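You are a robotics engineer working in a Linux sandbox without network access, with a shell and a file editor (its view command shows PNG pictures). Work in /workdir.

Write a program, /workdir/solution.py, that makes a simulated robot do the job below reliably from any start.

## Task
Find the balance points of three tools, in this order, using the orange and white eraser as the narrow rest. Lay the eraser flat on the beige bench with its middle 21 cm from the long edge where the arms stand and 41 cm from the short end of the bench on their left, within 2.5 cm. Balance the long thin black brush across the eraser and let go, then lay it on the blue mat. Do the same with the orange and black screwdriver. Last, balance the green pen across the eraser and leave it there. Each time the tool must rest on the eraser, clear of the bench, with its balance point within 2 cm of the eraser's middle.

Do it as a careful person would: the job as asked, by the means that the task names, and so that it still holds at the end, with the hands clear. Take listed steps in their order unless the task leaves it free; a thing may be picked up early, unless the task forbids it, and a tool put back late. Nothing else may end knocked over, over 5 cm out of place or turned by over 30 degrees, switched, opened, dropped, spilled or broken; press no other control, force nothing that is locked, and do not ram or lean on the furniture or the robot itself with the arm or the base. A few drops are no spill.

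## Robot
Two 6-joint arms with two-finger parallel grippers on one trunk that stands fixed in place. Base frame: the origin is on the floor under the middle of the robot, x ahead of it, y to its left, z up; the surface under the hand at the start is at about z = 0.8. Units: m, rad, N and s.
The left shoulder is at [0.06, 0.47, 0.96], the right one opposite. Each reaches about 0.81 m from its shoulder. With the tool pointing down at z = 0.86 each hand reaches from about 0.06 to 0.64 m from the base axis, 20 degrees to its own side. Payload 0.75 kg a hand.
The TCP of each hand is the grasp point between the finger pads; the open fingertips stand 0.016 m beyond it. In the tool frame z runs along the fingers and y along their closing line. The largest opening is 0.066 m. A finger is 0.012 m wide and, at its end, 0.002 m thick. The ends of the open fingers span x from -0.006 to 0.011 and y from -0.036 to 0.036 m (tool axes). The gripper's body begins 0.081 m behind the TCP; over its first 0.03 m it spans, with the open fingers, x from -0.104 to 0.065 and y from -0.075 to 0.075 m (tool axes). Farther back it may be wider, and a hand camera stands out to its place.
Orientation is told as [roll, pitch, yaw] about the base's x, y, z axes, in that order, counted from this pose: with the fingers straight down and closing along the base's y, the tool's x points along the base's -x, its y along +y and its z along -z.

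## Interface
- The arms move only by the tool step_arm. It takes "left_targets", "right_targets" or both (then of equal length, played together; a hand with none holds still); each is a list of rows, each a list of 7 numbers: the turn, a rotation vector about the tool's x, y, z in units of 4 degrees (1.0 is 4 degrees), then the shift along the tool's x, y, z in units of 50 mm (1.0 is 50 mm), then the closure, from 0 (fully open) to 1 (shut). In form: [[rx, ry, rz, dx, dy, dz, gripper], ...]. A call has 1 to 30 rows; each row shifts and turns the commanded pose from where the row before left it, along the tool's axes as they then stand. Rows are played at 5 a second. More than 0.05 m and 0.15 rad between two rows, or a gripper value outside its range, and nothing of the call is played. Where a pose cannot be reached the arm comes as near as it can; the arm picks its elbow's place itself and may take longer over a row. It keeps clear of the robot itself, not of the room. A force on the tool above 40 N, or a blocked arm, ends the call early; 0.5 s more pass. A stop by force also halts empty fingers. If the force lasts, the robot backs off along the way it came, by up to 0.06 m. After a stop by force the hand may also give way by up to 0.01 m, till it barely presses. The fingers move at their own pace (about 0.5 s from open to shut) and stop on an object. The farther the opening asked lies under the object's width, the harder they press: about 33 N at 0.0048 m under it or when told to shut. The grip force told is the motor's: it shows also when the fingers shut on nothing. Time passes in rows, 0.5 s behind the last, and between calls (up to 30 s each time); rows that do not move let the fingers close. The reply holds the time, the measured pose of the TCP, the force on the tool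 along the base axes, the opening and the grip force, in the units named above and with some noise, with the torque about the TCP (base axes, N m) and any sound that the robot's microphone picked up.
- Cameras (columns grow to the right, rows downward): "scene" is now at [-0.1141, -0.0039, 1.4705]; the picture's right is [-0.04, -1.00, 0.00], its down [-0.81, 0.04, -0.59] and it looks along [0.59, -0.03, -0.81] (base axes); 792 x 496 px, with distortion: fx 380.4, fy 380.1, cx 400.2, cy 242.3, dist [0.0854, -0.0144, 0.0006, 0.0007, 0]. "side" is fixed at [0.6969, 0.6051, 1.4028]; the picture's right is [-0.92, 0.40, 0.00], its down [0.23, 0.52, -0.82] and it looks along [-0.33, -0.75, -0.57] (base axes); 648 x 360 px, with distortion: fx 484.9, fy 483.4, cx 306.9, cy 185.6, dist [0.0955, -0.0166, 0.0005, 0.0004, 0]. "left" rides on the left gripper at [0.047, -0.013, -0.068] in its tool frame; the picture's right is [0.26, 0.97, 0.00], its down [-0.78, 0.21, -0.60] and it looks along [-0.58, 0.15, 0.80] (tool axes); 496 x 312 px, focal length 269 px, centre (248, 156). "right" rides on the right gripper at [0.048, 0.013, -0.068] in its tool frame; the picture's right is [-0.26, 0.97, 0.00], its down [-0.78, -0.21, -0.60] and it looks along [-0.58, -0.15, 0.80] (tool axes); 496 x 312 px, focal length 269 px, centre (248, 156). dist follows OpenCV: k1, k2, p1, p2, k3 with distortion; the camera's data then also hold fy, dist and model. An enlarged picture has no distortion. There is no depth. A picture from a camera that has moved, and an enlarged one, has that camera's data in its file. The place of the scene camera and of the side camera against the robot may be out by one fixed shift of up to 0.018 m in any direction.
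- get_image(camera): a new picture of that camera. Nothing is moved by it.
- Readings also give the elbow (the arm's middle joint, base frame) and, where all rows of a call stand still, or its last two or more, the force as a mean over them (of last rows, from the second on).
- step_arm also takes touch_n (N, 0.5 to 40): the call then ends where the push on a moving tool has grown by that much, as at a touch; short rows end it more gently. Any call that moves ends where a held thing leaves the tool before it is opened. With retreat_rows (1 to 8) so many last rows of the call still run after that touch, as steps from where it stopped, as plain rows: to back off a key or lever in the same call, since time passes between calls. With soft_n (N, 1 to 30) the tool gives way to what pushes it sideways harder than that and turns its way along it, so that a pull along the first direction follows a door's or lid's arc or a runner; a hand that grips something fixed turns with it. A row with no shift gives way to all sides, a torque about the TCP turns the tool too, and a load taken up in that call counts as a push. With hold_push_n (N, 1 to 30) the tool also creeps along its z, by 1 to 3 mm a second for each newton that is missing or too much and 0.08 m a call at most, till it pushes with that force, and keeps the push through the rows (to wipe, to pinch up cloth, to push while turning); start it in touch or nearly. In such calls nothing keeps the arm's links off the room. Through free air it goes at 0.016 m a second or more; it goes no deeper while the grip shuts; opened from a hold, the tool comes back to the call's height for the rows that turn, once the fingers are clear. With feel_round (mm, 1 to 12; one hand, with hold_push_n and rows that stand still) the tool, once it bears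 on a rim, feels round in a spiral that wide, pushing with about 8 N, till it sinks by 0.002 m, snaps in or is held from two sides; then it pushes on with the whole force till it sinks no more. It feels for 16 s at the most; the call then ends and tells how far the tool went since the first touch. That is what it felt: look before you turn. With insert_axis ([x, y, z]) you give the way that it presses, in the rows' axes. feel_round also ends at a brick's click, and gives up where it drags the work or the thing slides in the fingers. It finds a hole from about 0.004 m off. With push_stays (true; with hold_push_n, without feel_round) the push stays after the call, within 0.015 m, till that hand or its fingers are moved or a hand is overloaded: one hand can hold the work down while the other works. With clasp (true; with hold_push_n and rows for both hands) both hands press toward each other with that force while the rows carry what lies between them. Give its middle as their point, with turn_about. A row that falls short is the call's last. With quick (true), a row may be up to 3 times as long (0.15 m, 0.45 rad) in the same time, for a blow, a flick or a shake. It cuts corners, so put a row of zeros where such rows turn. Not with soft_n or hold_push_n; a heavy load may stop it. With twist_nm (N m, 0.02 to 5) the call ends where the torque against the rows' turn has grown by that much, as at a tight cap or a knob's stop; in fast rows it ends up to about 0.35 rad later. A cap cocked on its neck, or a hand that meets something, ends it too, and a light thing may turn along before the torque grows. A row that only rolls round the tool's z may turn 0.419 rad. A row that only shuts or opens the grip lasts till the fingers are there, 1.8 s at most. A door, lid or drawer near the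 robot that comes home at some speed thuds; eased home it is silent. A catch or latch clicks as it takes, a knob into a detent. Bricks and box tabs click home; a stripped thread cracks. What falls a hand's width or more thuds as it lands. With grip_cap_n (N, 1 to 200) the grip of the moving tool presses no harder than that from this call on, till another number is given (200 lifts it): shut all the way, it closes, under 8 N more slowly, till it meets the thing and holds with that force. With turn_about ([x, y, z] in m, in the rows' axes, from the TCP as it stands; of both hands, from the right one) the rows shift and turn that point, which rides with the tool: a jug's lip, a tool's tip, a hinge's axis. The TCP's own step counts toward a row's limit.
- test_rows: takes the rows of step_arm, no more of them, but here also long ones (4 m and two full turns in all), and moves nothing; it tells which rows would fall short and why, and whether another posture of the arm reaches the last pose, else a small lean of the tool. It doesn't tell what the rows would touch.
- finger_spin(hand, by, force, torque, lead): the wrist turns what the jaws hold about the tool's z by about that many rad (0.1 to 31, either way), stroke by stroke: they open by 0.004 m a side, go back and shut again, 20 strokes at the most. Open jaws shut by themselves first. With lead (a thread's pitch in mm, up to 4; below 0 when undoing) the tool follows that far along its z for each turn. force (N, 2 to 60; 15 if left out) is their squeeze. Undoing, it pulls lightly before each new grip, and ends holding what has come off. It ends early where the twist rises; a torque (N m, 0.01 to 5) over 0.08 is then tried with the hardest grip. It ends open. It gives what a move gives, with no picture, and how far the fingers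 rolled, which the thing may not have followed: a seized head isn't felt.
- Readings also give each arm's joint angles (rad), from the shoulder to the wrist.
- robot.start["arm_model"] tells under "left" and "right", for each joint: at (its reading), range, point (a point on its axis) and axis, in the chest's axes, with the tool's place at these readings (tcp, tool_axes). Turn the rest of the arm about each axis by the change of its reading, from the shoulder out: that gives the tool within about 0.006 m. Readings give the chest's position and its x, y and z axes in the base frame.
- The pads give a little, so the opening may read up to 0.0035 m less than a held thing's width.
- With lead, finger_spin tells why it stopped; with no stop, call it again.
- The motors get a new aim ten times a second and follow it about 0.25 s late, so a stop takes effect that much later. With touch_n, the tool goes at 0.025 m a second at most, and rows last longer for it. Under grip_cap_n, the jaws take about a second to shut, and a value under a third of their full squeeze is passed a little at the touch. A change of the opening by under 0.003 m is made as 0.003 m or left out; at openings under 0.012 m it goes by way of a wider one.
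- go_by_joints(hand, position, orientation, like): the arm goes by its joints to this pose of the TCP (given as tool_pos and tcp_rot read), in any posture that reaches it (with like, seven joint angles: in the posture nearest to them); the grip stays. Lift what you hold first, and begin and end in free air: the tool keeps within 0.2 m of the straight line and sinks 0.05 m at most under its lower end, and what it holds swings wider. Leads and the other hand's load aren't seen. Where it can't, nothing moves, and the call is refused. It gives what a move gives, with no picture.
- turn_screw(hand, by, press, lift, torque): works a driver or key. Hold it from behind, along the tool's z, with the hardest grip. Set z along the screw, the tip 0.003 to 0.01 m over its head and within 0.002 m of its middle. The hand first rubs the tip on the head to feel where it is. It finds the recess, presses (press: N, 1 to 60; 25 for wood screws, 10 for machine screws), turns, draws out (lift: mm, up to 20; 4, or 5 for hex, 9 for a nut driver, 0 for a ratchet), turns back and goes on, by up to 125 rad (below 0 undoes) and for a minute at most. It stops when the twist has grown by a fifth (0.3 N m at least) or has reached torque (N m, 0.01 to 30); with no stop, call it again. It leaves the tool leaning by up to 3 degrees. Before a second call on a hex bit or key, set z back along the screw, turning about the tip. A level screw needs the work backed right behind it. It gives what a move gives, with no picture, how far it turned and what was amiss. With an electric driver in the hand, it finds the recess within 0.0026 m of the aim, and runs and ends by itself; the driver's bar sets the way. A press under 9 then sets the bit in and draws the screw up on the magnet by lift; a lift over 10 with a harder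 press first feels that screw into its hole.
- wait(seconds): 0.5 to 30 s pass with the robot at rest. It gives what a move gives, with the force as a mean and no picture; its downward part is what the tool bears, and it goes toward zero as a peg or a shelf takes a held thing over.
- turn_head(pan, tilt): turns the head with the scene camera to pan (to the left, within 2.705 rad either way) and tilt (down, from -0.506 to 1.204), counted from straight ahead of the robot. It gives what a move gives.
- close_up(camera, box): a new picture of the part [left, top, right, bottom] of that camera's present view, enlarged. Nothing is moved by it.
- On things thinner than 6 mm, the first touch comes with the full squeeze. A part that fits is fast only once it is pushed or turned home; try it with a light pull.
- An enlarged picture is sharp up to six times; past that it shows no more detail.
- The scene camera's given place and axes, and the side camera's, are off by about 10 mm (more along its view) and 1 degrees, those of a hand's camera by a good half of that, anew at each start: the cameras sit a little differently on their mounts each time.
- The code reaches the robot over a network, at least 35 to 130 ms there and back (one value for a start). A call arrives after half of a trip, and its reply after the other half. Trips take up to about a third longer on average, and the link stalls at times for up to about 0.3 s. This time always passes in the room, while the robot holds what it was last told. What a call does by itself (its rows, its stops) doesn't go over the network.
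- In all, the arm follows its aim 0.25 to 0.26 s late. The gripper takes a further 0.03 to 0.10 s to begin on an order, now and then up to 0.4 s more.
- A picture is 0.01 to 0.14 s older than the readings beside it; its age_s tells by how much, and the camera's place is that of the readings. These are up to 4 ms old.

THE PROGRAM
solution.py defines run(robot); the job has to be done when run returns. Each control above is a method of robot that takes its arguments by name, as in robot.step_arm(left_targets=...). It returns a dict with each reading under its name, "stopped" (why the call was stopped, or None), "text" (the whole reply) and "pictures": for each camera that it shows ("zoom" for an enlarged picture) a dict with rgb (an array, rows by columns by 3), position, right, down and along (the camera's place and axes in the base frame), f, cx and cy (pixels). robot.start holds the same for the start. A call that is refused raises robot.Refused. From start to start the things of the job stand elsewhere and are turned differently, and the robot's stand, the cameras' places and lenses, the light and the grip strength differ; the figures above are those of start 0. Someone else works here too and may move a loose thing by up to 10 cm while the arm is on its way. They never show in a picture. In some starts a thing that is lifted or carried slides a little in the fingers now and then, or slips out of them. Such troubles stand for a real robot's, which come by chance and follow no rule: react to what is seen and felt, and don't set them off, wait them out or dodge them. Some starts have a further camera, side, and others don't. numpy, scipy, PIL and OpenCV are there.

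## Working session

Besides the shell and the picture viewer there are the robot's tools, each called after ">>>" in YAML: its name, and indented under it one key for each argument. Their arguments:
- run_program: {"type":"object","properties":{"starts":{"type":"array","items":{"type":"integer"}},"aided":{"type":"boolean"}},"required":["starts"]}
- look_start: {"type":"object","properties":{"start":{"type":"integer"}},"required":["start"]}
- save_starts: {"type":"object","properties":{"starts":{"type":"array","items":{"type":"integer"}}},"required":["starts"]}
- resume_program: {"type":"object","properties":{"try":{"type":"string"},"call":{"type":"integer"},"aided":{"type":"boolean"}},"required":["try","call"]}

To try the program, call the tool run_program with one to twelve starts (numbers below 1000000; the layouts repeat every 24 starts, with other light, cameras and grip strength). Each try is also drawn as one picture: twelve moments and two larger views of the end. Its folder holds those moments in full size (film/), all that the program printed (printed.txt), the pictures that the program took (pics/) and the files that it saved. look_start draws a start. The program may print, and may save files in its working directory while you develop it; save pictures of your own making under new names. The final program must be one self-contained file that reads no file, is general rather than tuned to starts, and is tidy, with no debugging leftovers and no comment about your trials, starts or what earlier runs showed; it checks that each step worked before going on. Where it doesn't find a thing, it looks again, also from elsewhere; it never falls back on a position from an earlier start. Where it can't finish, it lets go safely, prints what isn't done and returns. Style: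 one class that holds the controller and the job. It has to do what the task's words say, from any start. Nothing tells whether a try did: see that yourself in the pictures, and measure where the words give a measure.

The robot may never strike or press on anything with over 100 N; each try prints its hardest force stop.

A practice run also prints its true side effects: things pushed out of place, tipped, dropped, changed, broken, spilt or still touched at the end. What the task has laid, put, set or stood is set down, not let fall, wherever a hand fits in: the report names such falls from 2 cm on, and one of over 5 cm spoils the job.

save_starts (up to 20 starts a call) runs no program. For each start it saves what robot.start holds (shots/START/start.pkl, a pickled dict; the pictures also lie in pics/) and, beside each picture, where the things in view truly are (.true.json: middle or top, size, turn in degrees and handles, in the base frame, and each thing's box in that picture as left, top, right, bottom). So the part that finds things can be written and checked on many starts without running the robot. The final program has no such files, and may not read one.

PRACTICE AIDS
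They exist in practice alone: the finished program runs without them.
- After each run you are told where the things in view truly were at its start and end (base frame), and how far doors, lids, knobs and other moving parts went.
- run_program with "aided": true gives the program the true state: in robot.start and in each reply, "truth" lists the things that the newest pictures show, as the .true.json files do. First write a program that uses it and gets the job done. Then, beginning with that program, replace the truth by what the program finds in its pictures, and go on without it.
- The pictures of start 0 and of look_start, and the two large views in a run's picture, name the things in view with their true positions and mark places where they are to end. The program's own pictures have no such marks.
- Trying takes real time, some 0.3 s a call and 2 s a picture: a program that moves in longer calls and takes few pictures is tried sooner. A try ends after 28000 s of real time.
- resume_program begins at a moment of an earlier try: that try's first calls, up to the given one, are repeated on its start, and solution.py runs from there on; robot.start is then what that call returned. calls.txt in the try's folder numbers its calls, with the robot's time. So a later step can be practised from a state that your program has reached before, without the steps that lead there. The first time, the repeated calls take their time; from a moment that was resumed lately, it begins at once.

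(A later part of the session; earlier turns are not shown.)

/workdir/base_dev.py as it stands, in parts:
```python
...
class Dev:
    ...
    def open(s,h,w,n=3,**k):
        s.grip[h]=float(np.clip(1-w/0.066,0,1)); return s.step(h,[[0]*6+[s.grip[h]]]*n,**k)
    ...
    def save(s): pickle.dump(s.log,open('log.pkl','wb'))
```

```bash
cd /workdir && cat > checks.py <<'EOF'
import sys, os, glob
from PIL import Image, ImageDraw
out=sys.argv[1]; rows=[]
for d in sys.argv[2:]:
    calls=[l.split() for l in open(d+'/calls.txt')]
    pics=sorted(f for f in glob.glob(d+'/pics/*.png') if not os.path.basename(f).startswith('000'))
    pc=[int(c[0]) for c in calls if c[3] in('get_image','close_up')]
    if len(pc)!=len(pics): print(d,len(pc),len(pics))
    of=dict(zip(pc,pics)); ims=[]
    for i,c in enumerate(calls):
        if c[3]=='wait' and float(c[1])-float(calls[i-1][1])>2.8:
            im=Image.open(of[int(c[0])+2]).convert('RGB'); w,h=im.size
            im=im.crop((0,h*0.2,w,h*0.8)).resize((480,180))
            ImageDraw.Draw(im).text((3,3),f"{os.path.basename(d)} {c[1]}s",fill=(255,0,0))
            ims.append(im)
    rows.append(ims)
W=max(map(len,rows))
M=Image.new('RGB',(480*W,180*len(rows)))
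for r,ims in enumerate(rows):
    for c,im in enumerate(ims): M.paste(im,(480*c,180*r))
M.save(out)
EOF
python checks.py chk014.png runs/014_*
```

```text
(no output)
```

View /workdir/chk014.png

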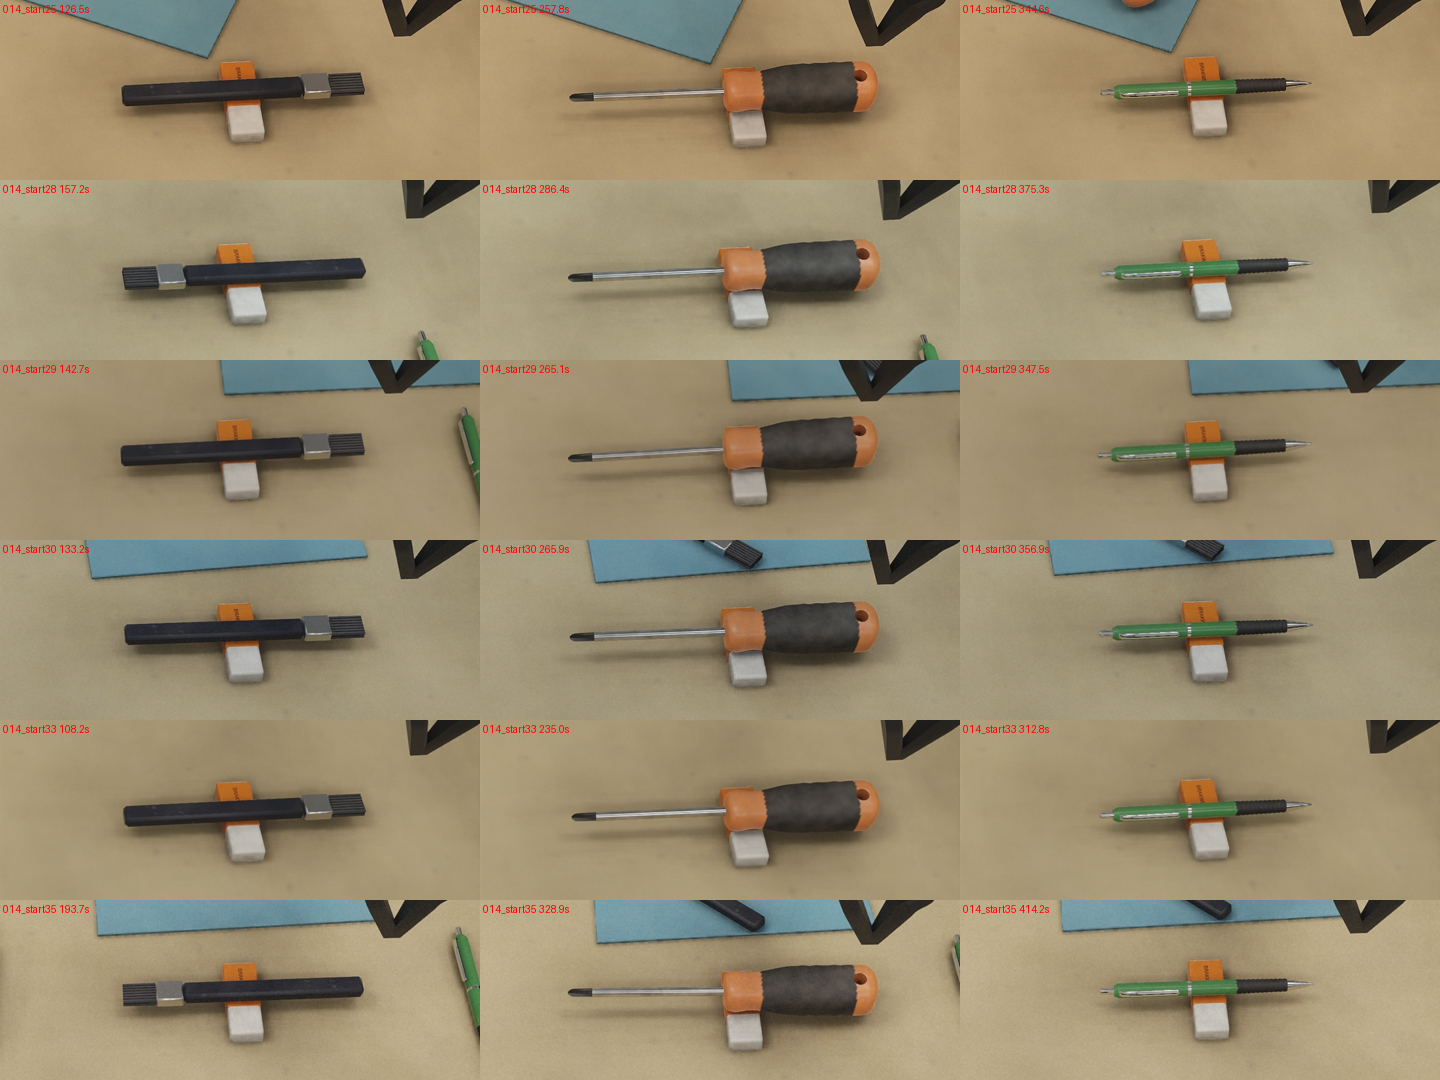

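>>> run_program:
  starts: [12,13,14,15,16,17]

```text
start 12: the program ran to its end; ended at 315 s after 275 calls; force stops 0; side effects: none; picture: runs/015_start12/film.png
truly, at the start (base frame, m): eraser middle [0.253, -0.007, 0.806], turned 180.0 degrees; test bench top [0.61, -0.6, 0.8], turned 180.0 degrees; flux brush middle [0.44, 0.018, 0.804], turned 180.0 degrees; rework mat top [0.667, -0.214, 0.802], turned 22.0 degrees; cross screwdriver middle [0.396, 0.218, 0.815], turned 180.0 degrees; pen middle [0.368, -0.267, 0.805], turned 180.0 degrees
truly, at the end (base frame, m): eraser middle [0.42, -0.149, 0.806], turned -179.0 degrees; test bench top [0.61, -0.6, 0.8], turned 180.0 degrees; flux brush middle [0.623, -0.178, 0.807], turned -158.0 degrees; rework mat top [0.668, -0.214, 0.802], turned 22.0 degrees; cross screwdriver middle [0.675, -0.232, 0.818], turned 22.0 degrees; pen middle [0.418, -0.147, 0.817], turned -89.0 degrees; small board tray middle [0.612, -0.525, 0.832], turned 180.0 degrees
truly, parts that move: tray clamp air switch turns from 0 (shut) to 90 (open) degrees: 0 at the start, 0 to 0 on the way, 0 at the end; main switch turns from 0 (shut) to 90 (open) degrees: 90 at the start, 90 to 90 on the way, 90 at the end
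The brush balances -1 mm from its middle toward its tip.
The screwdriver balances -17 mm from its middle toward its tip.
The pen balances +0 mm from its middle toward its tip.
Done: the brush and the screwdriver lie on the mat, and the pen is balanced.

start 13: the program ran to its end; ended at 325 s after 285 calls; force stops 0; side effects: none; picture: runs/015_start13/film.png
truly, at the start (base frame, m): eraser middle [0.24, -0.125, 0.806], turned 180.0 degrees; test bench top [0.61, -0.55, 0.8], turned 180.0 degrees; flux brush middle [0.424, 0.027, 0.804], turned 180.0 degrees; rework mat top [0.728, -0.118, 0.802], turned -88.0 degrees; cross screwdriver middle [0.482, 0.269, 0.815], turned 180.0 degrees; pen middle [0.385, -0.349, 0.805], turned 180.0 degrees
truly, at the end (base frame, m): eraser middle [0.42, -0.1, 0.806], turned 180.0 degrees; test bench top [0.61, -0.55, 0.8], turned 180.0 degrees; flux brush middle [0.714, -0.202, 0.807], turned -148.0 degrees; rework mat top [0.73, -0.122, 0.802], turned -88.0 degrees; cross screwdriver middle [0.727, -0.122, 0.818], turned 32.0 degrees; pen middle [0.416, -0.098, 0.817], turned -90.0 degrees; small board tray middle [0.612, -0.475, 0.832], turned 180.0 degrees; near tester start button middle [0.502, -0.882, 0.931], slid to -0.0 (shut 0.0, open 0.004)
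truly, parts that move: near tester start button slides from 0 (shut) to 4 (open) mm: -0 at the start, -0 to -0 on the way, -0 at the end; tray clamp air switch turns from 0 (shut) to 90 (open) degrees: 0 at the start, 0 to 0 on the way, 0 at the end; main switch turns from 0 (shut) to 90 (open) degrees: 90 at the start, 90 to 90 on the way, 90 at the end; spray bottle trigger turns from 0 (shut) to 20 (open) degrees: -0 at the start, -0 to -0 on the way, -0 at the end
The brush balances -1 mm from its middle toward its tip.
The screwdriver balances -17 mm from its middle toward its tip.
The pen balances +0 mm from its middle toward its tip.
Done: the brush and the screwdriver lie on the mat, and the pen is balanced.

start 14: the program ran to its end; ended at 345 s after 288 calls; force stops 0; side effects: none; picture: runs/015_start14/film.png
truly, at the start (base frame, m): eraser middle [0.278, -0.183, 0.806], turned 180.0 degrees; test bench top [0.61, -0.55, 0.8], turned 180.0 degrees; flux brush middle [0.317, 0.017, 0.804], turned 180.0 degrees; rework mat top [0.715, -0.138, 0.802], turned -7.0 degrees; cross screwdriver middle [0.442, 0.112, 0.815], turned 180.0 degrees; pen middle [0.265, -0.233, 0.805], turned 180.0 degrees; small board tray middle [0.612, -0.475, 0.832], turned 180.0 degrees
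truly, at the end (base frame, m): eraser middle [0.422, -0.096, 0.806], turned 180.0 degrees; test bench top [0.61, -0.55, 0.8], turned 180.0 degrees; flux brush middle [0.653, -0.158, 0.807], turned -142.0 degrees; rework mat top [0.714, -0.137, 0.802], turned -8.0 degrees; cross screwdriver middle [0.737, -0.179, 0.818], turned 23.0 degrees; pen middle [0.42, -0.097, 0.817], turned -91.0 degrees; small board tray middle [0.612, -0.475, 0.832], turned 180.0 degrees; near tester start button middle [0.502, -0.882, 0.931], slid to -0.0 (shut 0.0, open 0.004)
truly, parts that move: near tester start button slides from 0 (shut) to 4 (open) mm: -0 at the start, -0 to -0 on the way, -0 at the end; tray clamp air switch turns from 0 (shut) to 90 (open) degrees: 0 at the start, 0 to 0 on the way, 0 at the end; main switch turns from 0 (shut) to 90 (open) degrees: 90 at the start, 90 to 90 on the way, 90 at the end
The brush balances -1 mm from its middle toward its tip.
The screwdriver balances -17 mm from its middle toward its tip.
The pen balances +0 mm from its middle toward its tip.
Done: the brush and the screwdriver lie on the mat, and the pen is balanced.

start 15: the program ran to its end; ended at 328 s after 274 calls; force stops 0; side effects: none; picture: runs/015_start15/film.png
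truly, at the start (base frame, m): eraser middle [0.333, -0.172, 0.806], turned -180.0 degrees; test bench top [0.61, -0.55, 0.8], turned -180.0 degrees; flux brush middle [0.303, 0.012, 0.804], turned -180.0 degrees; rework mat top [0.7, -0.141, 0.802], turned 114.0 degrees; cross screwdriver middle [0.297, 0.198, 0.815], turned -180.0 degrees; pen middle [0.384, -0.249, 0.805], turned -180.0 degrees; small board tray middle [0.612, -0.475, 0.832], turned 180.0 degrees; rework mat middle [0.7, -0.141, 0.801], turned 114.0 degrees
truly, at the end (base frame, m): eraser middle [0.418, -0.1, 0.806], turned 179.0 degrees; test bench top [0.61, -0.55, 0.8], turned -180.0 degrees; flux brush middle [0.712, -0.191, 0.807], turned -156.0 degrees; rework mat top [0.7, -0.141, 0.802], turned 114.0 degrees; cross screwdriver middle [0.678, -0.087, 0.818], turned 53.0 degrees; pen middle [0.414, -0.101, 0.817], turned -90.0 degrees; small board tray middle [0.612, -0.475, 0.832], turned 180.0 degrees; near tester start button middle [0.502, -0.882, 0.931], slid to -0.0 (shut 0.0, open 0.004)
truly, parts that move: near tester start button slides from 0 (shut) to 4 (open) mm: -0 at the start, -0 to -0 on the way, -0 at the end; tray clamp air switch turns from 0 (shut) to 90 (open) degrees: 0 at the start, 0 to 0 on the way, 0 at the end; main switch turns from 0 (shut) to 90 (open) degrees: 90 at the start, 90 to 90 on the way, 90 at the end
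The brush balances -1 mm from its middle toward its tip.
The screwdriver balances -17 mm from its middle toward its tip.
The pen balances +0 mm from its middle toward its tip.
Done: the brush and the screwdriver lie on the mat, and the pen is balanced.

start 16: the program ran to its end; ended at 342 s after 289 calls; force stops 0; side effects: none; picture: runs/015_start16/film.png
truly, at the start (base frame, m): eraser middle [0.261, 0.011, 0.806], turned 180.0 degrees; test bench top [0.61, -0.55, 0.8], turned 180.0 degrees; flux brush middle [0.517, 0.035, 0.804], turned 180.0 degrees; rework mat top [0.681, -0.149, 0.802], turned -65.0 degrees; cross screwdriver middle [0.335, 0.148, 0.815], turned 180.0 degrees; pen middle [0.452, -0.217, 0.805], turned 180.0 degrees
truly, at the end (base frame, m): eraser middle [0.418, -0.1, 0.806], turned 180.0 degrees; test bench top [0.61, -0.55, 0.8], turned 180.0 degrees; flux brush middle [0.7, -0.195, 0.807], turned 24.0 degrees; rework mat top [0.681, -0.149, 0.802], turned -65.0 degrees; cross screwdriver middle [0.655, -0.094, 0.818], turned 55.0 degrees; pen middle [0.416, -0.098, 0.817], turned -90.0 degrees; small board tray middle [0.612, -0.475, 0.832], turned 180.0 degrees
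truly, parts that move: tray clamp air switch turns from 0 (shut) to 90 (open) degrees: 0 at the start, 0 to 0 on the way, 0 at the end; main switch turns from 0 (shut) to 90 (open) degrees: 90 at the start, 90 to 90 on the way, 90 at the end
The brush balances -1 mm from its middle toward its tip.
The screwdriver balances -17 mm from its middle toward its tip.
The pen balances +0 mm from its middle toward its tip.
Done: the brush and the screwdriver lie on the mat, and the pen is balanced.

start 17: the program ran to its end; ended at 346 s after 281 calls; force stops 0; side effects: none; picture: runs/015_start17/film.png
truly, at the start (base frame, m): eraser middle [0.325, -0.071, 0.806], turned 180.0 degrees; test bench top [0.61, -0.5, 0.8], turned 180.0 degrees; flux brush middle [0.306, 0.064, 0.804], turned 180.0 degrees; rework mat top [0.662, -0.12, 0.802], turned -166.0 degrees; cross screwdriver middle [0.393, 0.165, 0.815], turned 180.0 degrees; pen middle [0.364, -0.218, 0.805], turned 180.0 degrees; rework mat middle [0.662, -0.12, 0.801], turned -166.0 degrees; small board tray middle [0.612, -0.425, 0.832], turned 180.0 degrees
truly, at the end (base frame, m): eraser middle [0.419, -0.047, 0.806], turned -180.0 degrees; test bench top [0.61, -0.5, 0.8], turned 180.0 degrees; flux brush middle [0.629, -0.116, 0.807], turned 30.0 degrees; rework mat top [0.662, -0.12, 0.802], turned -166.0 degrees; cross screwdriver middle [0.671, -0.157, 0.818], turned 30.0 degrees; pen middle [0.416, -0.046, 0.817], turned -90.0 degrees; near tester reset button middle [0.502, -0.878, 0.931], slid to -0.0 (shut 0.0, open 0.004); near tester power switch middle [0.566, -0.823, 0.936], turned to 90.0 degrees (shut 0.0, open 90.0); small board tray middle [0.612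, -0.425, 0.832], turned 180.0 degrees
truly, parts that move: near tester power switch turns from 0 (shut) to 90 (open) degrees: 90 at the start, 90 to 90 on the way, 90 at the end; tray clamp air switch turns from 0 (shut) to 90 (open) degrees: 0 at the start, 0 to 0 on the way, 0 at the end; main switch turns from 0 (shut) to 90 (open) degrees: 90 at the start, 90 to 90 on the way, 90 at the end; near tester reset button slides from 0 (shut) to 4 (open) mm: -0 at the start, -0 to -0 on the way, -0 at the end
The brush balances -1 mm from its middle toward its tip.
The screwdriver balances -17 mm from its middle toward its tip.
The pen balances +0 mm from its middle toward its tip.
Done: the brush and the screwdriver lie on the mat, and the pen is balanced.
```

```bash
cd /workdir && python checks.py chk015.png runs/015_* && cp solution.py final_014.py
```

```text
(no output)
```

View /workdir/chk015.png

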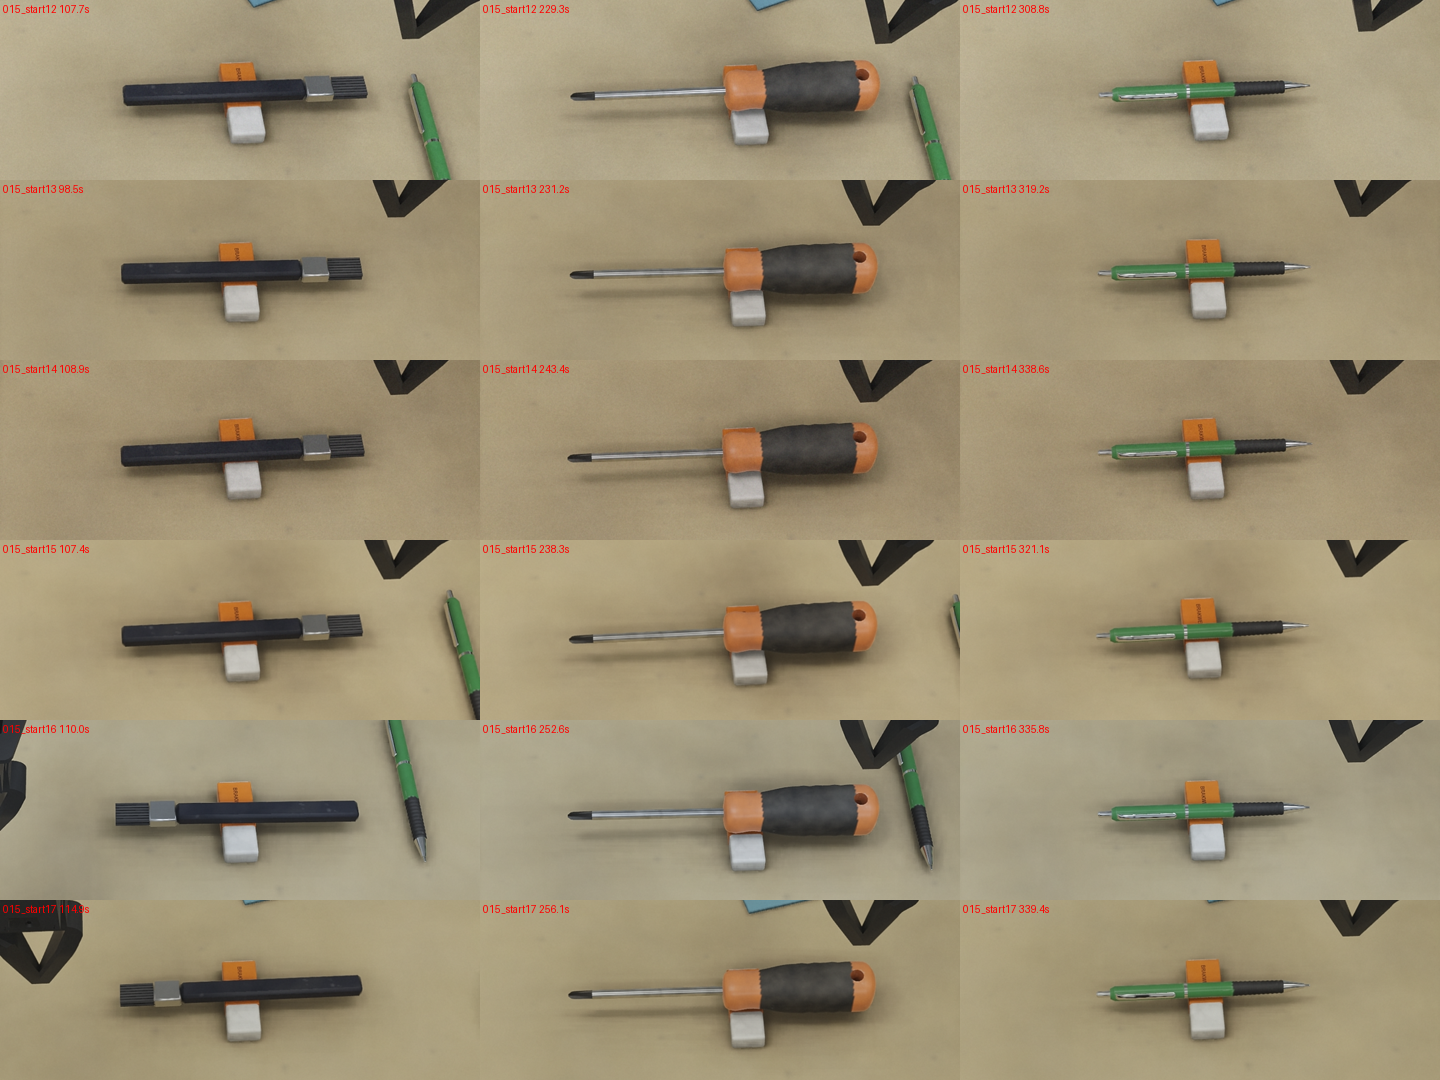

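View /workdir/runs/015_start13/film.png

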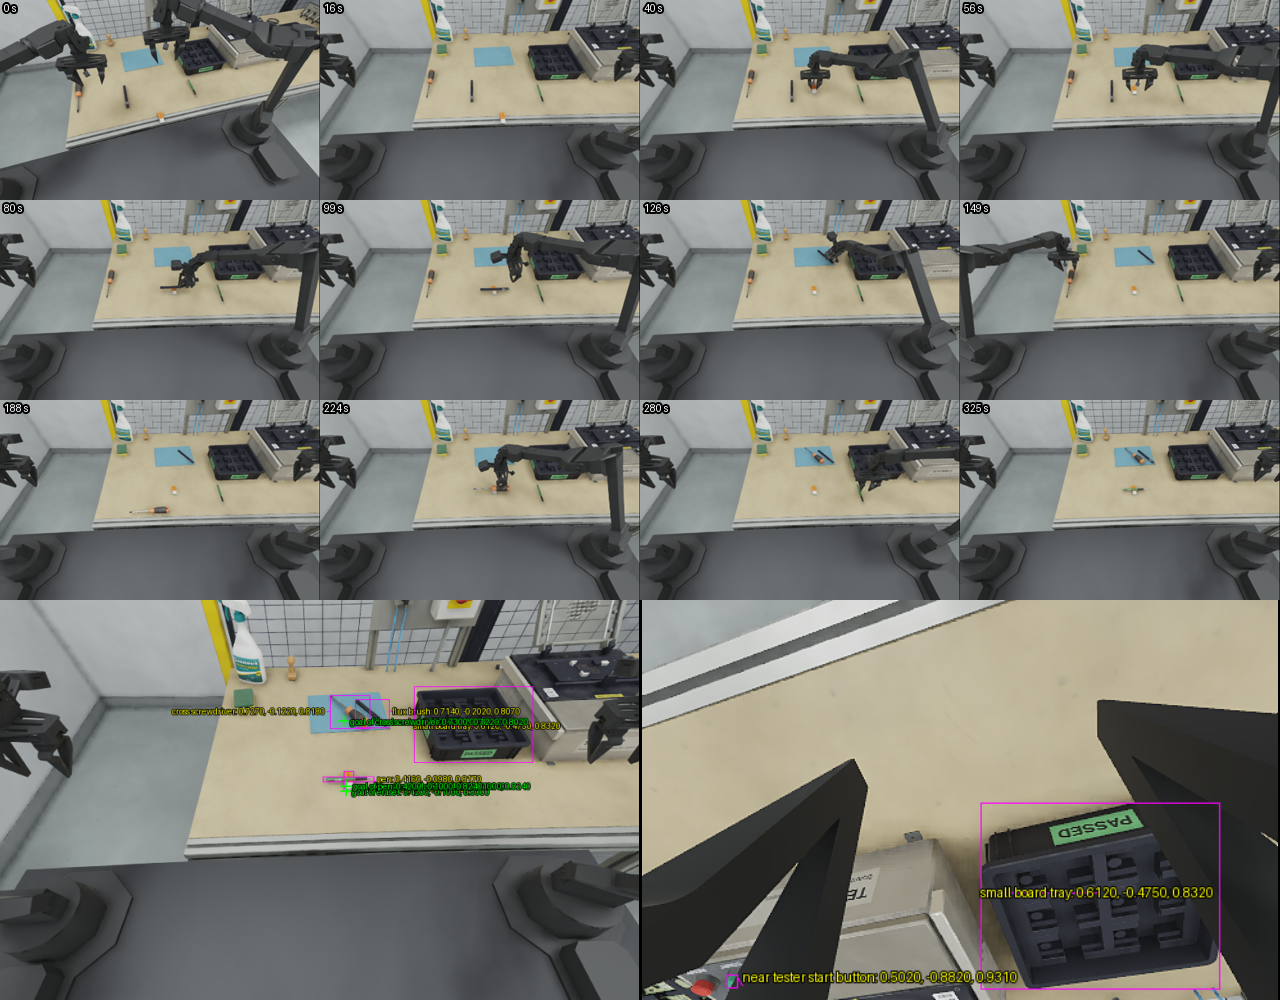

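>>> run_program:
  starts: [18,19,20,21,22,23]

```text
start 18: the program ran to its end; ended at 1454 s after 1379 calls; force stops 0; side effects: none; picture: runs/016_start18/film.png
truly, at the start (base frame, m): eraser middle [0.276, -0.03, 0.806], turned -180.0 degrees; test bench top [0.61, -0.45, 0.8], turned -180.0 degrees; flux brush middle [0.295, 0.202, 0.804], turned -180.0 degrees; rework mat top [0.64, 0.138, 0.802], turned -1.0 degrees; cross screwdriver middle [0.408, 0.374, 0.815], turned -180.0 degrees; pen middle [0.431, -0.103, 0.805], turned -180.0 degrees
truly, at the end (base frame, m): eraser middle [0.415, 0.001, 0.806], turned -180.0 degrees; test bench top [0.61, -0.45, 0.8], turned -180.0 degrees; flux brush middle [0.392, 0.04, 0.813], turned 87.0 degrees; rework mat top [0.64, 0.138, 0.802], turned -1.0 degrees; cross screwdriver middle [0.408, 0.374, 0.815], turned -180.0 degrees; pen middle [0.431, -0.103, 0.805], turned -180.0 degrees; near tester power switch middle [0.566, -0.773, 0.936], turned to 90.0 degrees (shut 0.0, open 90.0)
truly, parts that move: near tester power switch turns from 0 (shut) to 90 (open) degrees: 90 at the start, 90 to 90 on the way, 90 at the end
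The brush has tipped toward its back end.
Setback: the eraser isn't where it was.
The brush has tipped toward its tip.
The brush has tipped toward its tip.
The brush has tipped toward its tip.
The brush has tipped toward its tip.
The brush has tipped toward its tip.
The brush has tipped toward its tip.
The brush has tipped toward its tip.
The brush has tipped toward its tip.
The brush has tipped toward its tip.
The brush has tipped toward its tip.
The brush has tipped toward its tip.
The brush has tipped toward its tip.
The brush has tipped toward its tip.
The brush has tipped toward its tip.
The brush has tipped toward its tip.
The brush has tipped toward its tip.
The brush has tipped toward its tip.
The brush has tipped toward its tip.
The brush has tipped toward its tip.
The brush has tipped toward its tip.
The brush has tipped toward its tip.
The brush has tipped toward its tip.
The brush has tipped toward its tip.
The brush has tipped toward its tip.
The brush has tipped toward its tip.
The brush has tipped toward its tip.
The brush has tipped toward its tip.
The brush has tipped toward its tip.
The brush has tipped toward its tip.
The brush has tipped toward its tip.
Not done: the brush hasn't been balanced; the screwdriver hasn't been balanced; the brush isn't on the mat; the screwdriver isn't on the mat; the pen isn't balanced.

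start 19: the program ran to its end; ended at 360 s after 312 calls; force stops 0; side effects: none; picture: runs/016_start19/film.png
truly, at the start (base frame, m): eraser middle [0.33, 0.148, 0.806], turned 180.0 degrees; test bench top [0.61, -0.35, 0.8], turned 180.0 degrees; flux brush middle [0.325, 0.239, 0.804], turned 180.0 degrees; rework mat top [0.66, 0.136, 0.802], turned 106.0 degrees; cross screwdriver middle [0.414, 0.339, 0.815], turned 180.0 degrees; pen middle [0.411, -0.115, 0.805], turned 180.0 degrees; rework mat middle [0.66, 0.136, 0.801], turned 106.0 degrees; small board tray middle [0.612, -0.275, 0.832], turned 180.0 degrees; sponge middle [0.78, 0.43, 0.816]
truly, at the end (base frame, m): eraser middle [0.419, 0.101, 0.806], turned 180.0 degrees; test bench top [0.61, -0.35, 0.8], turned 180.0 degrees; flux brush middle [0.639, 0.106, 0.807], turned 151.0 degrees; rework mat top [0.661, 0.135, 0.802], turned 106.0 degrees; cross screwdriver middle [0.655, 0.162, 0.818], turned -29.0 degrees; pen middle [0.418, 0.101, 0.817], turned -90.0 degrees; near tester start button middle [0.502, -0.682, 0.931], slid to -0.0 (shut 0.0, open 0.004); near tester reset button middle [0.502, -0.728, 0.931], slid to -0.0 (shut 0.0, open 0.004); near tester power switch middle [0.566, -0.673, 0.936], turned to 90.0 degrees (shut 0.0, open 90.0)
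truly, parts that move: near tester start button slides from 0 (shut) to 4 (open) mm: -0 at the start, -0 to -0 on the way, -0 at the end; near tester reset button slides from 0 (shut) to 4 (open) mm: -0 at the start, -0 to -0 on the way, -0 at the end; near tester power switch turns from 0 (shut) to 90 (open) degrees: 90 at the start, 90 to 90 on the way, 90 at the end; tray clamp air switch turns from 0 (shut) to 90 (open) degrees: 0 at the start, 0 to 0 on the way, 0 at the end; spray bottle trigger turns from 0 (shut) to 20 (open) degrees: -0 at the start, -0 to -0 on the way, -0 at the end
The brush balances -1 mm from its middle toward its tip.
The screwdriver balances -17 mm from its middle toward its tip.
The pen balances +0 mm from its middle toward its tip.
Done: the brush and the screwdriver lie on the mat, and the pen is balanced.

start 20: the program ran to its end; ended at 413 s after 330 calls; force stops 0; side effects: none; picture: runs/016_start20/film.png
truly, at the start (base frame, m): eraser middle [0.362, 0.217, 0.806], turned 180.0 degrees; test bench top [0.61, -0.45, 0.8], turned 180.0 degrees; flux brush middle [0.386, 0.271, 0.804], turned 180.0 degrees; rework mat top [0.685, 0.137, 0.802], turned 176.0 degrees; cross screwdriver middle [0.424, 0.338, 0.815], turned 180.0 degrees; pen middle [0.452, -0.093, 0.805], turned 180.0 degrees; rework mat middle [0.685, 0.137, 0.801], turned 176.0 degrees
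truly, at the end (base frame, m): eraser middle [0.423, 0.0, 0.806], turned -180.0 degrees; test bench top [0.61, -0.45, 0.8], turned 180.0 degrees; flux brush middle [0.643, 0.107, 0.807], turned 147.0 degrees; rework mat top [0.685, 0.137, 0.802], turned 176.0 degrees; cross screwdriver middle [0.677, 0.159, 0.818], turned -34.0 degrees; pen middle [0.42, 0.0, 0.817], turned -90.0 degrees; near tester power switch middle [0.566, -0.773, 0.936], turned to 90.0 degrees (shut 0.0, open 90.0); small board tray middle [0.612, -0.375, 0.832], turned 180.0 degrees
truly, parts that move: near tester power switch turns from 0 (shut) to 90 (open) degrees: 90 at the start, 90 to 90 on the way, 90 at the end; spray bottle trigger turns from 0 (shut) to 20 (open) degrees: -0 at the start, -0 to -0 on the way, -0 at the end
The brush balances -1 mm from its middle toward its tip.
The screwdriver balances -17 mm from its middle toward its tip.
The pen balances +0 mm from its middle toward its tip.
Done: the brush and the screwdriver lie on the mat, and the pen is balanced.

start 21: the program ran to its end; ended at 334 s after 283 calls; force stops 0; side effects: none; picture: runs/016_start21/film.png
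truly, at the start (base frame, m): eraser middle [0.379, -0.25, 0.806], turned 180.0 degrees; test bench top [0.61, -0.55, 0.8], turned 180.0 degrees; flux brush middle [0.342, -0.033, 0.804], turned 180.0 degrees; rework mat top [0.721, -0.15, 0.802], turned 3.0 degrees; cross screwdriver middle [0.519, 0.16, 0.815], turned 180.0 degrees; pen middle [0.332, -0.29, 0.805], turned 180.0 degrees
truly, at the end (base frame, m): eraser middle [0.419, -0.099, 0.806], turned -179.0 degrees; test bench top [0.61, -0.55, 0.8], turned 180.0 degrees; flux brush middle [0.681, -0.131, 0.807], turned -148.0 degrees; rework mat top [0.721, -0.15, 0.802], turned 3.0 degrees; cross screwdriver middle [0.714, -0.199, 0.818], turned 18.0 degrees; pen middle [0.417, -0.097, 0.817], turned -89.0 degrees; small board tray middle [0.612, -0.475, 0.832], turned 180.0 degrees; near tester start button middle [0.502, -0.882, 0.931], slid to -0.0 (shut 0.0, open 0.004)
truly, parts that move: near tester start button slides from 0 (shut) to 4 (open) mm: -0 at the start, -0 to -0 on the way, -0 at the end; tray clamp air switch turns from 0 (shut) to 90 (open) degrees: 0 at the start, 0 to 0 on the way, 0 at the end; spray bottle trigger turns from 0 (shut) to 20 (open) degrees: -0 at the start, -0 to -0 on the way, -0 at the end; main switch turns from 0 (shut) to 90 (open) degrees: 90 at the start, 90 to 90 on the way, 90 at the end
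The brush balances -1 mm from its middle toward its tip.
The screwdriver balances -17 mm from its middle toward its tip.
The pen balances +0 mm from its middle toward its tip.
Done: the brush and the screwdriver lie on the mat, and the pen is balanced.

start 22: the program ran to its end; ended at 325 s after 269 calls; force stops 0; side effects: none; picture: runs/016_start22/film.png
truly, at the start (base frame, m): eraser middle [0.311, 0.275, 0.806], turned -180.0 degrees; test bench top [0.61, -0.35, 0.8], turned -180.0 degrees; flux brush middle [0.483, 0.272, 0.804], turned -180.0 degrees; rework mat top [0.631, 0.076, 0.802], turned 87.0 degrees; cross screwdriver middle [0.321, 0.342, 0.815], turned -180.0 degrees; pen middle [0.434, -0.058, 0.805], turned -180.0 degrees; rework mat middle [0.631, 0.076, 0.801], turned 87.0 degrees; sponge middle [0.78, 0.43, 0.816]; small board tray middle [0.612, -0.275, 0.832], turned 180.0 degrees
truly, at the end (base frame, m): eraser middle [0.419, 0.099, 0.806], turned 179.0 degrees; test bench top [0.61, -0.35, 0.8], turned -180.0 degrees; flux brush middle [0.602, 0.055, 0.807], turned 133.0 degrees; rework mat top [0.632, 0.075, 0.802], turned 87.0 degrees; cross screwdriver middle [0.633, 0.106, 0.818], turned -48.0 degrees; pen middle [0.415, 0.1, 0.817], turned -91.0 degrees; near tester start button middle [0.502, -0.682, 0.931], slid to -0.0 (shut 0.0, open 0.004); near tester reset button middle [0.502, -0.728, 0.931], slid to -0.0 (shut 0.0, open 0.004); near tester power switch middle [0.566, -0.673, 0.936], turned to 90.0 degrees (shut 0.0, open 90.0)
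truly, parts that move: near tester start button slides from 0 (shut) to 4 (open) mm: -0 at the start, -0 to -0 on the way, -0 at the end; near tester reset button slides from 0 (shut) to 4 (open) mm: -0 at the start, -0 to -0 on the way, -0 at the end; near tester power switch turns from 0 (shut) to 90 (open) degrees: 90 at the start, 90 to 90 on the way, 90 at the end; tray clamp air switch turns from 0 (shut) to 90 (open) degrees: 0 at the start, 0 to 0 on the way, 0 at the end; spray bottle trigger turns from 0 (shut) to 20 (open) degrees: -0 at the start, -0 to -0 on the way, -0 at the end
The brush balances -1 mm from its middle toward its tip.
The screwdriver balances -17 mm from its middle toward its tip.
The pen balances +0 mm from its middle toward its tip.
Done: the brush and the screwdriver lie on the mat, and the pen is balanced.

start 23: the program ran to its end; ended at 330 s after 269 calls; force stops 0; side effects: none; picture: runs/016_start23/film.png
truly, at the start (base frame, m): eraser middle [0.313, -0.228, 0.806], turned 180.0 degrees; test bench top [0.61, -0.65, 0.8], turned 180.0 degrees; flux brush middle [0.547, -0.029, 0.804], turned 180.0 degrees; rework mat top [0.751, -0.198, 0.802], turned -25.0 degrees; cross screwdriver middle [0.53, 0.039, 0.815], turned 180.0 degrees; pen middle [0.425, -0.302, 0.805], turned 180.0 degrees; small board tray middle [0.612, -0.575, 0.832], turned 180.0 degrees
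truly, at the end (base frame, m): eraser middle [0.419, -0.198, 0.806], turned 180.0 degrees; test bench top [0.61, -0.65, 0.8], turned 180.0 degrees; flux brush middle [0.686, -0.198, 0.807], turned -160.0 degrees; rework mat top [0.751, -0.199, 0.802], turned -25.0 degrees; cross screwdriver middle [0.775, -0.221, 0.818], turned 20.0 degrees; pen middle [0.419, -0.197, 0.817], turned -90.0 degrees; small board tray middle [0.612, -0.575, 0.832], turned 180.0 degrees
truly, parts that move: tray clamp air switch turns from 0 (shut) to 90 (open) degrees: 0 at the start, 0 to 0 on the way, 0 at the end; spray bottle trigger turns from 0 (shut) to 20 (open) degrees: -0 at the start, -0 to -0 on the way, -0 at the end; main switch turns from 0 (shut) to 90 (open) degrees: 90 at the start, 90 to 90 on the way, 90 at the end
The brush balances -1 mm from its middle toward its tip.
The screwdriver balances -17 mm from its middle toward its tip.
The pen balances +0 mm from its middle toward its tip.
Done: the brush and the screwdriver lie on the mat, and the pen is balanced.
```

```bash
cd /workdir && ls runs/016_start18/pics/*.png | head -90 | xargs -n1 basename | tr '\n' ' '; echo; sed -n 1,200p runs/016_start18/calls.txt | awk '{printf "%s:%s:%s ", $1,$2,substr($4,1,2)}'; cat mont.py
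```

```text
000_left.png 000_right.png 000_scene.png 000_side.png 008_scene.png 009_zoom.png 010_zoom.png 011_zoom.png 012_zoom.png 013_zoom.png 014_zoom.png 015_zoom.png 016_zoom.png 019_left.png 022_left.png 025_left.png 033_left.png 034_zoom.png 038_left.png 039_zoom.png 053_left.png 054_zoom.png 057_left.png 060_left.png 061_zoom.png 067_left.png 071_left.png 073_left.png 082_left.png 083_zoom.png 087_left.png 088_zoom.png 095_left.png 096_zoom.png 1000_left.png 1007_left.png 1008_zoom.png 1011_left.png 1012_zoom.png 1016_left.png 1017_zoom.png 1032_left.png 1033_zoom.png 1035_left.png 1038_left.png 1040_left.png 1046_left.png 1047_zoom.png 1050_left.png 1051_zoom.png 1054_left.png 1055_zoom.png 1069_left.png 1070_zoom.png 1072_left.png 1075_left.png 1077_left.png 1081_left.png 1082_zoom.png 1085_left.png 1086_zoom.png 1088_left.png 1089_zoom.png 109_left.png 1100_left.png 1101_zoom.png 1103_left.png 1106_left.png 110_zoom.png 1111_left.png 1118_left.png 1119_zoom.png 1122_left.png 1123_zoom.png 1125_left.png 1126_zoom.png 112_left.png 1137_left.png 1138_zoom.png 113_zoom.png 1140_left.png 1143_left.png 1145_left.png 1153_left.png 1154_zoom.png 1157_left.png 1158_zoom.png 1160_left.png 1161_zoom.png 116_left.png 
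1:3.0:st 2:3.8:go 3:8.3:st 4:9.1:go 5:10.4:tu 6:11.5:wa 7:11.5:ge 8:11.6:cl 9:11.7:cl 10:11.8:cl 11:12.9:cl 12:14.1:cl 13:14.6:cl 14:15.5:cl 15:16.1:cl 16:20.9:st 17:21.0:ge 18:22.9:st 19:24.5:st 20:24.5:ge 21:26.4:st 22:26.5:ge 23:28.0:st 24:29.0:st 25:29.9:st 26:30.9:st 27:33.1:st 28:34.4:st 29:34.5:ge 30:34.7:cl 31:35.7:st 32:38.4:st 33:38.5:ge 34:38.7:cl 35:39.9:st 36:40.9:st 37:41.8:st 38:42.8:st 39:44.1:st 40:45.3:st 41:47.1:st 42:48.4:st 43:49.8:st 44:51.0:st 45:52.0:wa 46:52.1:ge 47:52.3:cl 48:54.8:st 49:54.9:ge 50:56.6:st 51:58.8:st 52:58.8:ge 53:58.9:cl 54:60.9:st 55:62.1:st 56:64.3:st 57:65.7:st 58:65.7:ge 59:67.5:st 60:69.3:st 61:69.3:ge 62:71.4:st 63:71.4:ge 64:72.8:st 65:73.8:st 66:74.7:st 67:75.7:st 68:77.9:st 69:79.2:st 70:79.3:ge 71:79.5:cl 72:80.7:st 73:85.7:st 74:85.8:ge 75:86.0:cl 76:87.2:st 77:88.2:st 78:89.1:st 79:90.1:st 80:91.1:st 81:91.1:ge 82:91.4:cl 83:92.6:st 84:93.7:st 85:94.7:st 86:95.9:st 87:97.2:st 88:99.0:st 89:100.4:st 90:101.7:st 91:102.9:st 92:106.5:wa 93:106.5:ge 94:106.8:cl 95:108.2:st 96:108.3:ge 97:108.5:cl 98:110.7:st 99:110.8:ge 100:110.9:cl 101:112.9:st 102:113.9:st 103:114.8:st 104:114.9:ge 105:115.2:cl 106:116.6:st 107:119.9:st 108:121.5:st 109:122.5:st 110:123.4:st 111:124.4:st 112:125.3:st 113:126.3:st 114:127.3:st 115:129.1:st 116:130.8:st 117:132.2:st 118:133.8:st 119:137.5:st 120:138.3:go 121:138.4:cl 122:138.5:cl 123:138.9:cl 124:139.2:cl 125:139.5:cl 126:143.2:st 127:143.3:ge 128:145.4:st 129:147.9:st 130:147.9:ge 131:149.8:st 132:149.9:ge 133:151.4:st 134:153.3:st 135:154.7:st 136:154.8:ge 137:154.9:cl 138:156.4:st 139:157.6:st 140:157.7:ge 141:157.9:cl 142:159.2:st 143:160.1:st 144:160.2:ge 145:160.3:cl 146:161.5:st 147:162.4:st 148:163.4:st 149:164.3:st 150:165.3:st 151:166.3:st 152:167.4:st 153:168.8:st 154:170.6:st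 155:171.9:st 156:173.3:st 157:174.7:st 158:178.2:wa 159:178.3:ge 160:178.5:cl 161:179.9:st 162:180.0:ge 163:182.1:st 164:184.1:st 165:184.1:ge 166:186.0:st 167:186.1:ge 168:187.6:st 169:190.0:st 170:191.4:st 171:191.4:ge 172:191.6:cl 173:193.2:st 174:195.6:st 175:195.6:ge 176:195.8:cl 177:197.3:st 178:198.3:st 179:199.2:st 180:200.2:st 181:201.2:st 182:202.5:st 183:203.9:st 184:205.7:st 185:207.0:st 186:208.4:st 187:209.8:st 188:210.8:wa 189:210.9:ge 190:211.1:cl 191:212.3:st 192:212.4:ge 193:214.6:st 194:217.0:st 195:217.1:ge 196:218.9:st 197:219.0:ge 198:220.3:st 199:221.3:st 200:222.3:st import sys, cv2, numpy as np
def mont(ims, cols=2, w=None):
    if w: ims=[cv2.resize(i,(w,int(i.shape[0]*w/i.shape[1])),interpolation=cv2.INTER_AREA if w<i.shape[1] else cv2.INTER_CUBIC) for i in ims]
    H=max(i.shape[0] for i in ims); W=max(i.shape[1] for i in ims)
    rows=(len(ims)+cols-1)//cols
    out=np.zeros((rows*H,cols*W,3),np.uint8)
    for k,i in enumerate(ims):
        if i.ndim==2: i=np.dstack([i]*3)
        out[k//cols*H:k//cols*H+i.shape[0],k%cols*W:k%cols*W+i.shape[1]]=i
    return out
if __name__=='__main__':
    out,cols,w=sys.argv[1],int(sys.argv[2]),int(sys.argv[3])
    ims=[]
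    for f in sys.argv[4:]:
        i=cv2.imread(f)
        if w: i=cv2.resize(i,(w,int(i.shape[0]*w/i.shape[1])),interpolation=cv2.INTER_AREA if w<i.shape[1] else cv2.INTER_CUBIC)
        cv2.putText(i,'/'.join(f.split('/')[-3::2]),(3,12),0,0.42,(0,0,255),1); ims.append(i)
    cv2.imwrite(out,mont(ims,cols))
```

View /workdir/runs/016_start18/film.png

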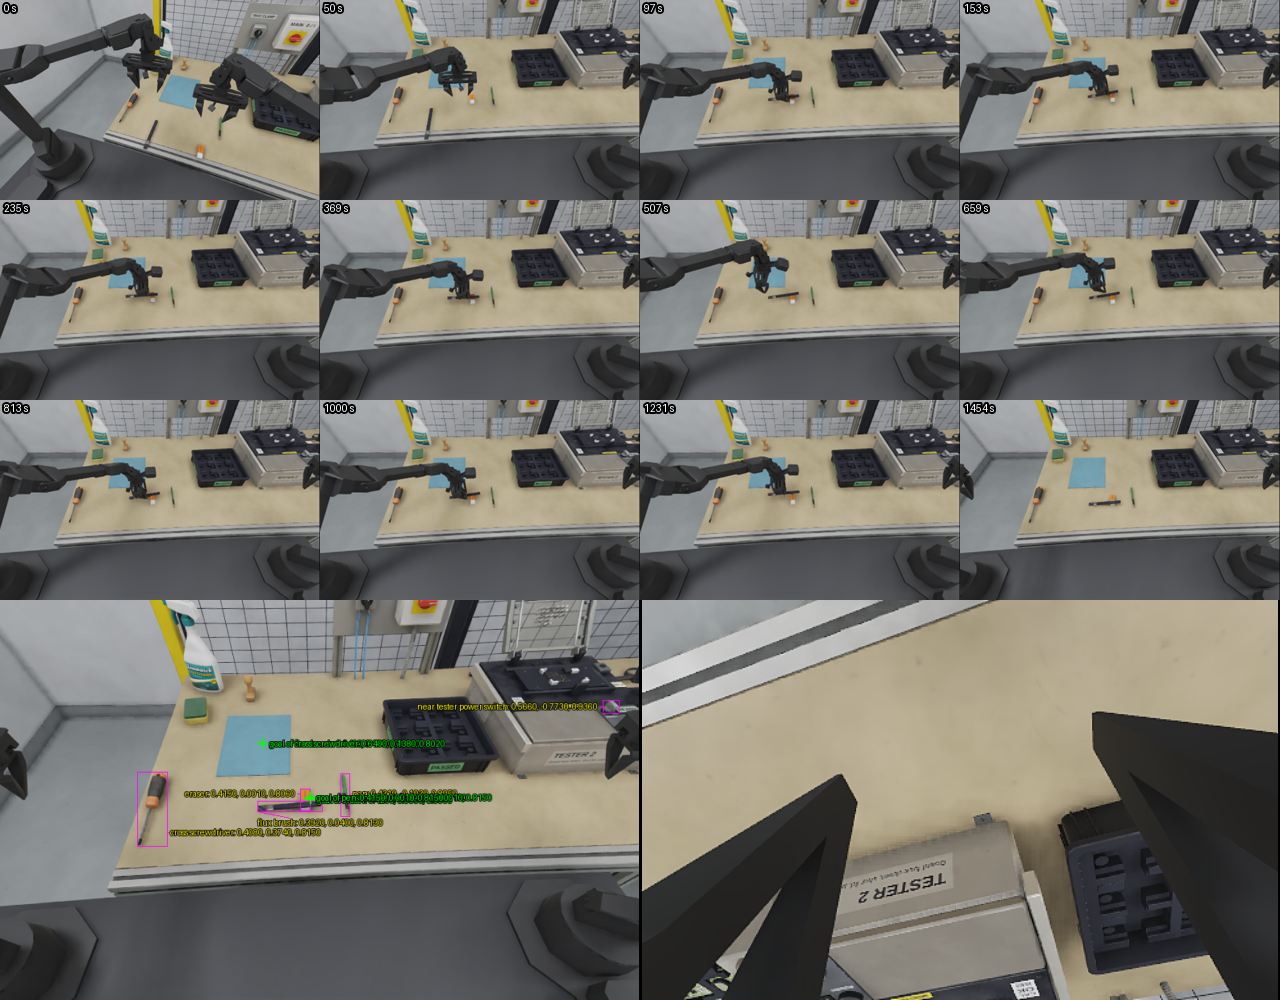

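```bash
cd /workdir && P=runs/016_start18/pics; python mont.py m.png 4 400 $(ls $P/*.png | awk -F/ '{n=$NF+0; if(n>=57 && n<=180) print n, $0}' | sort -n | cut -d' ' -f2 | head -28)
```

```text
(no output)
```

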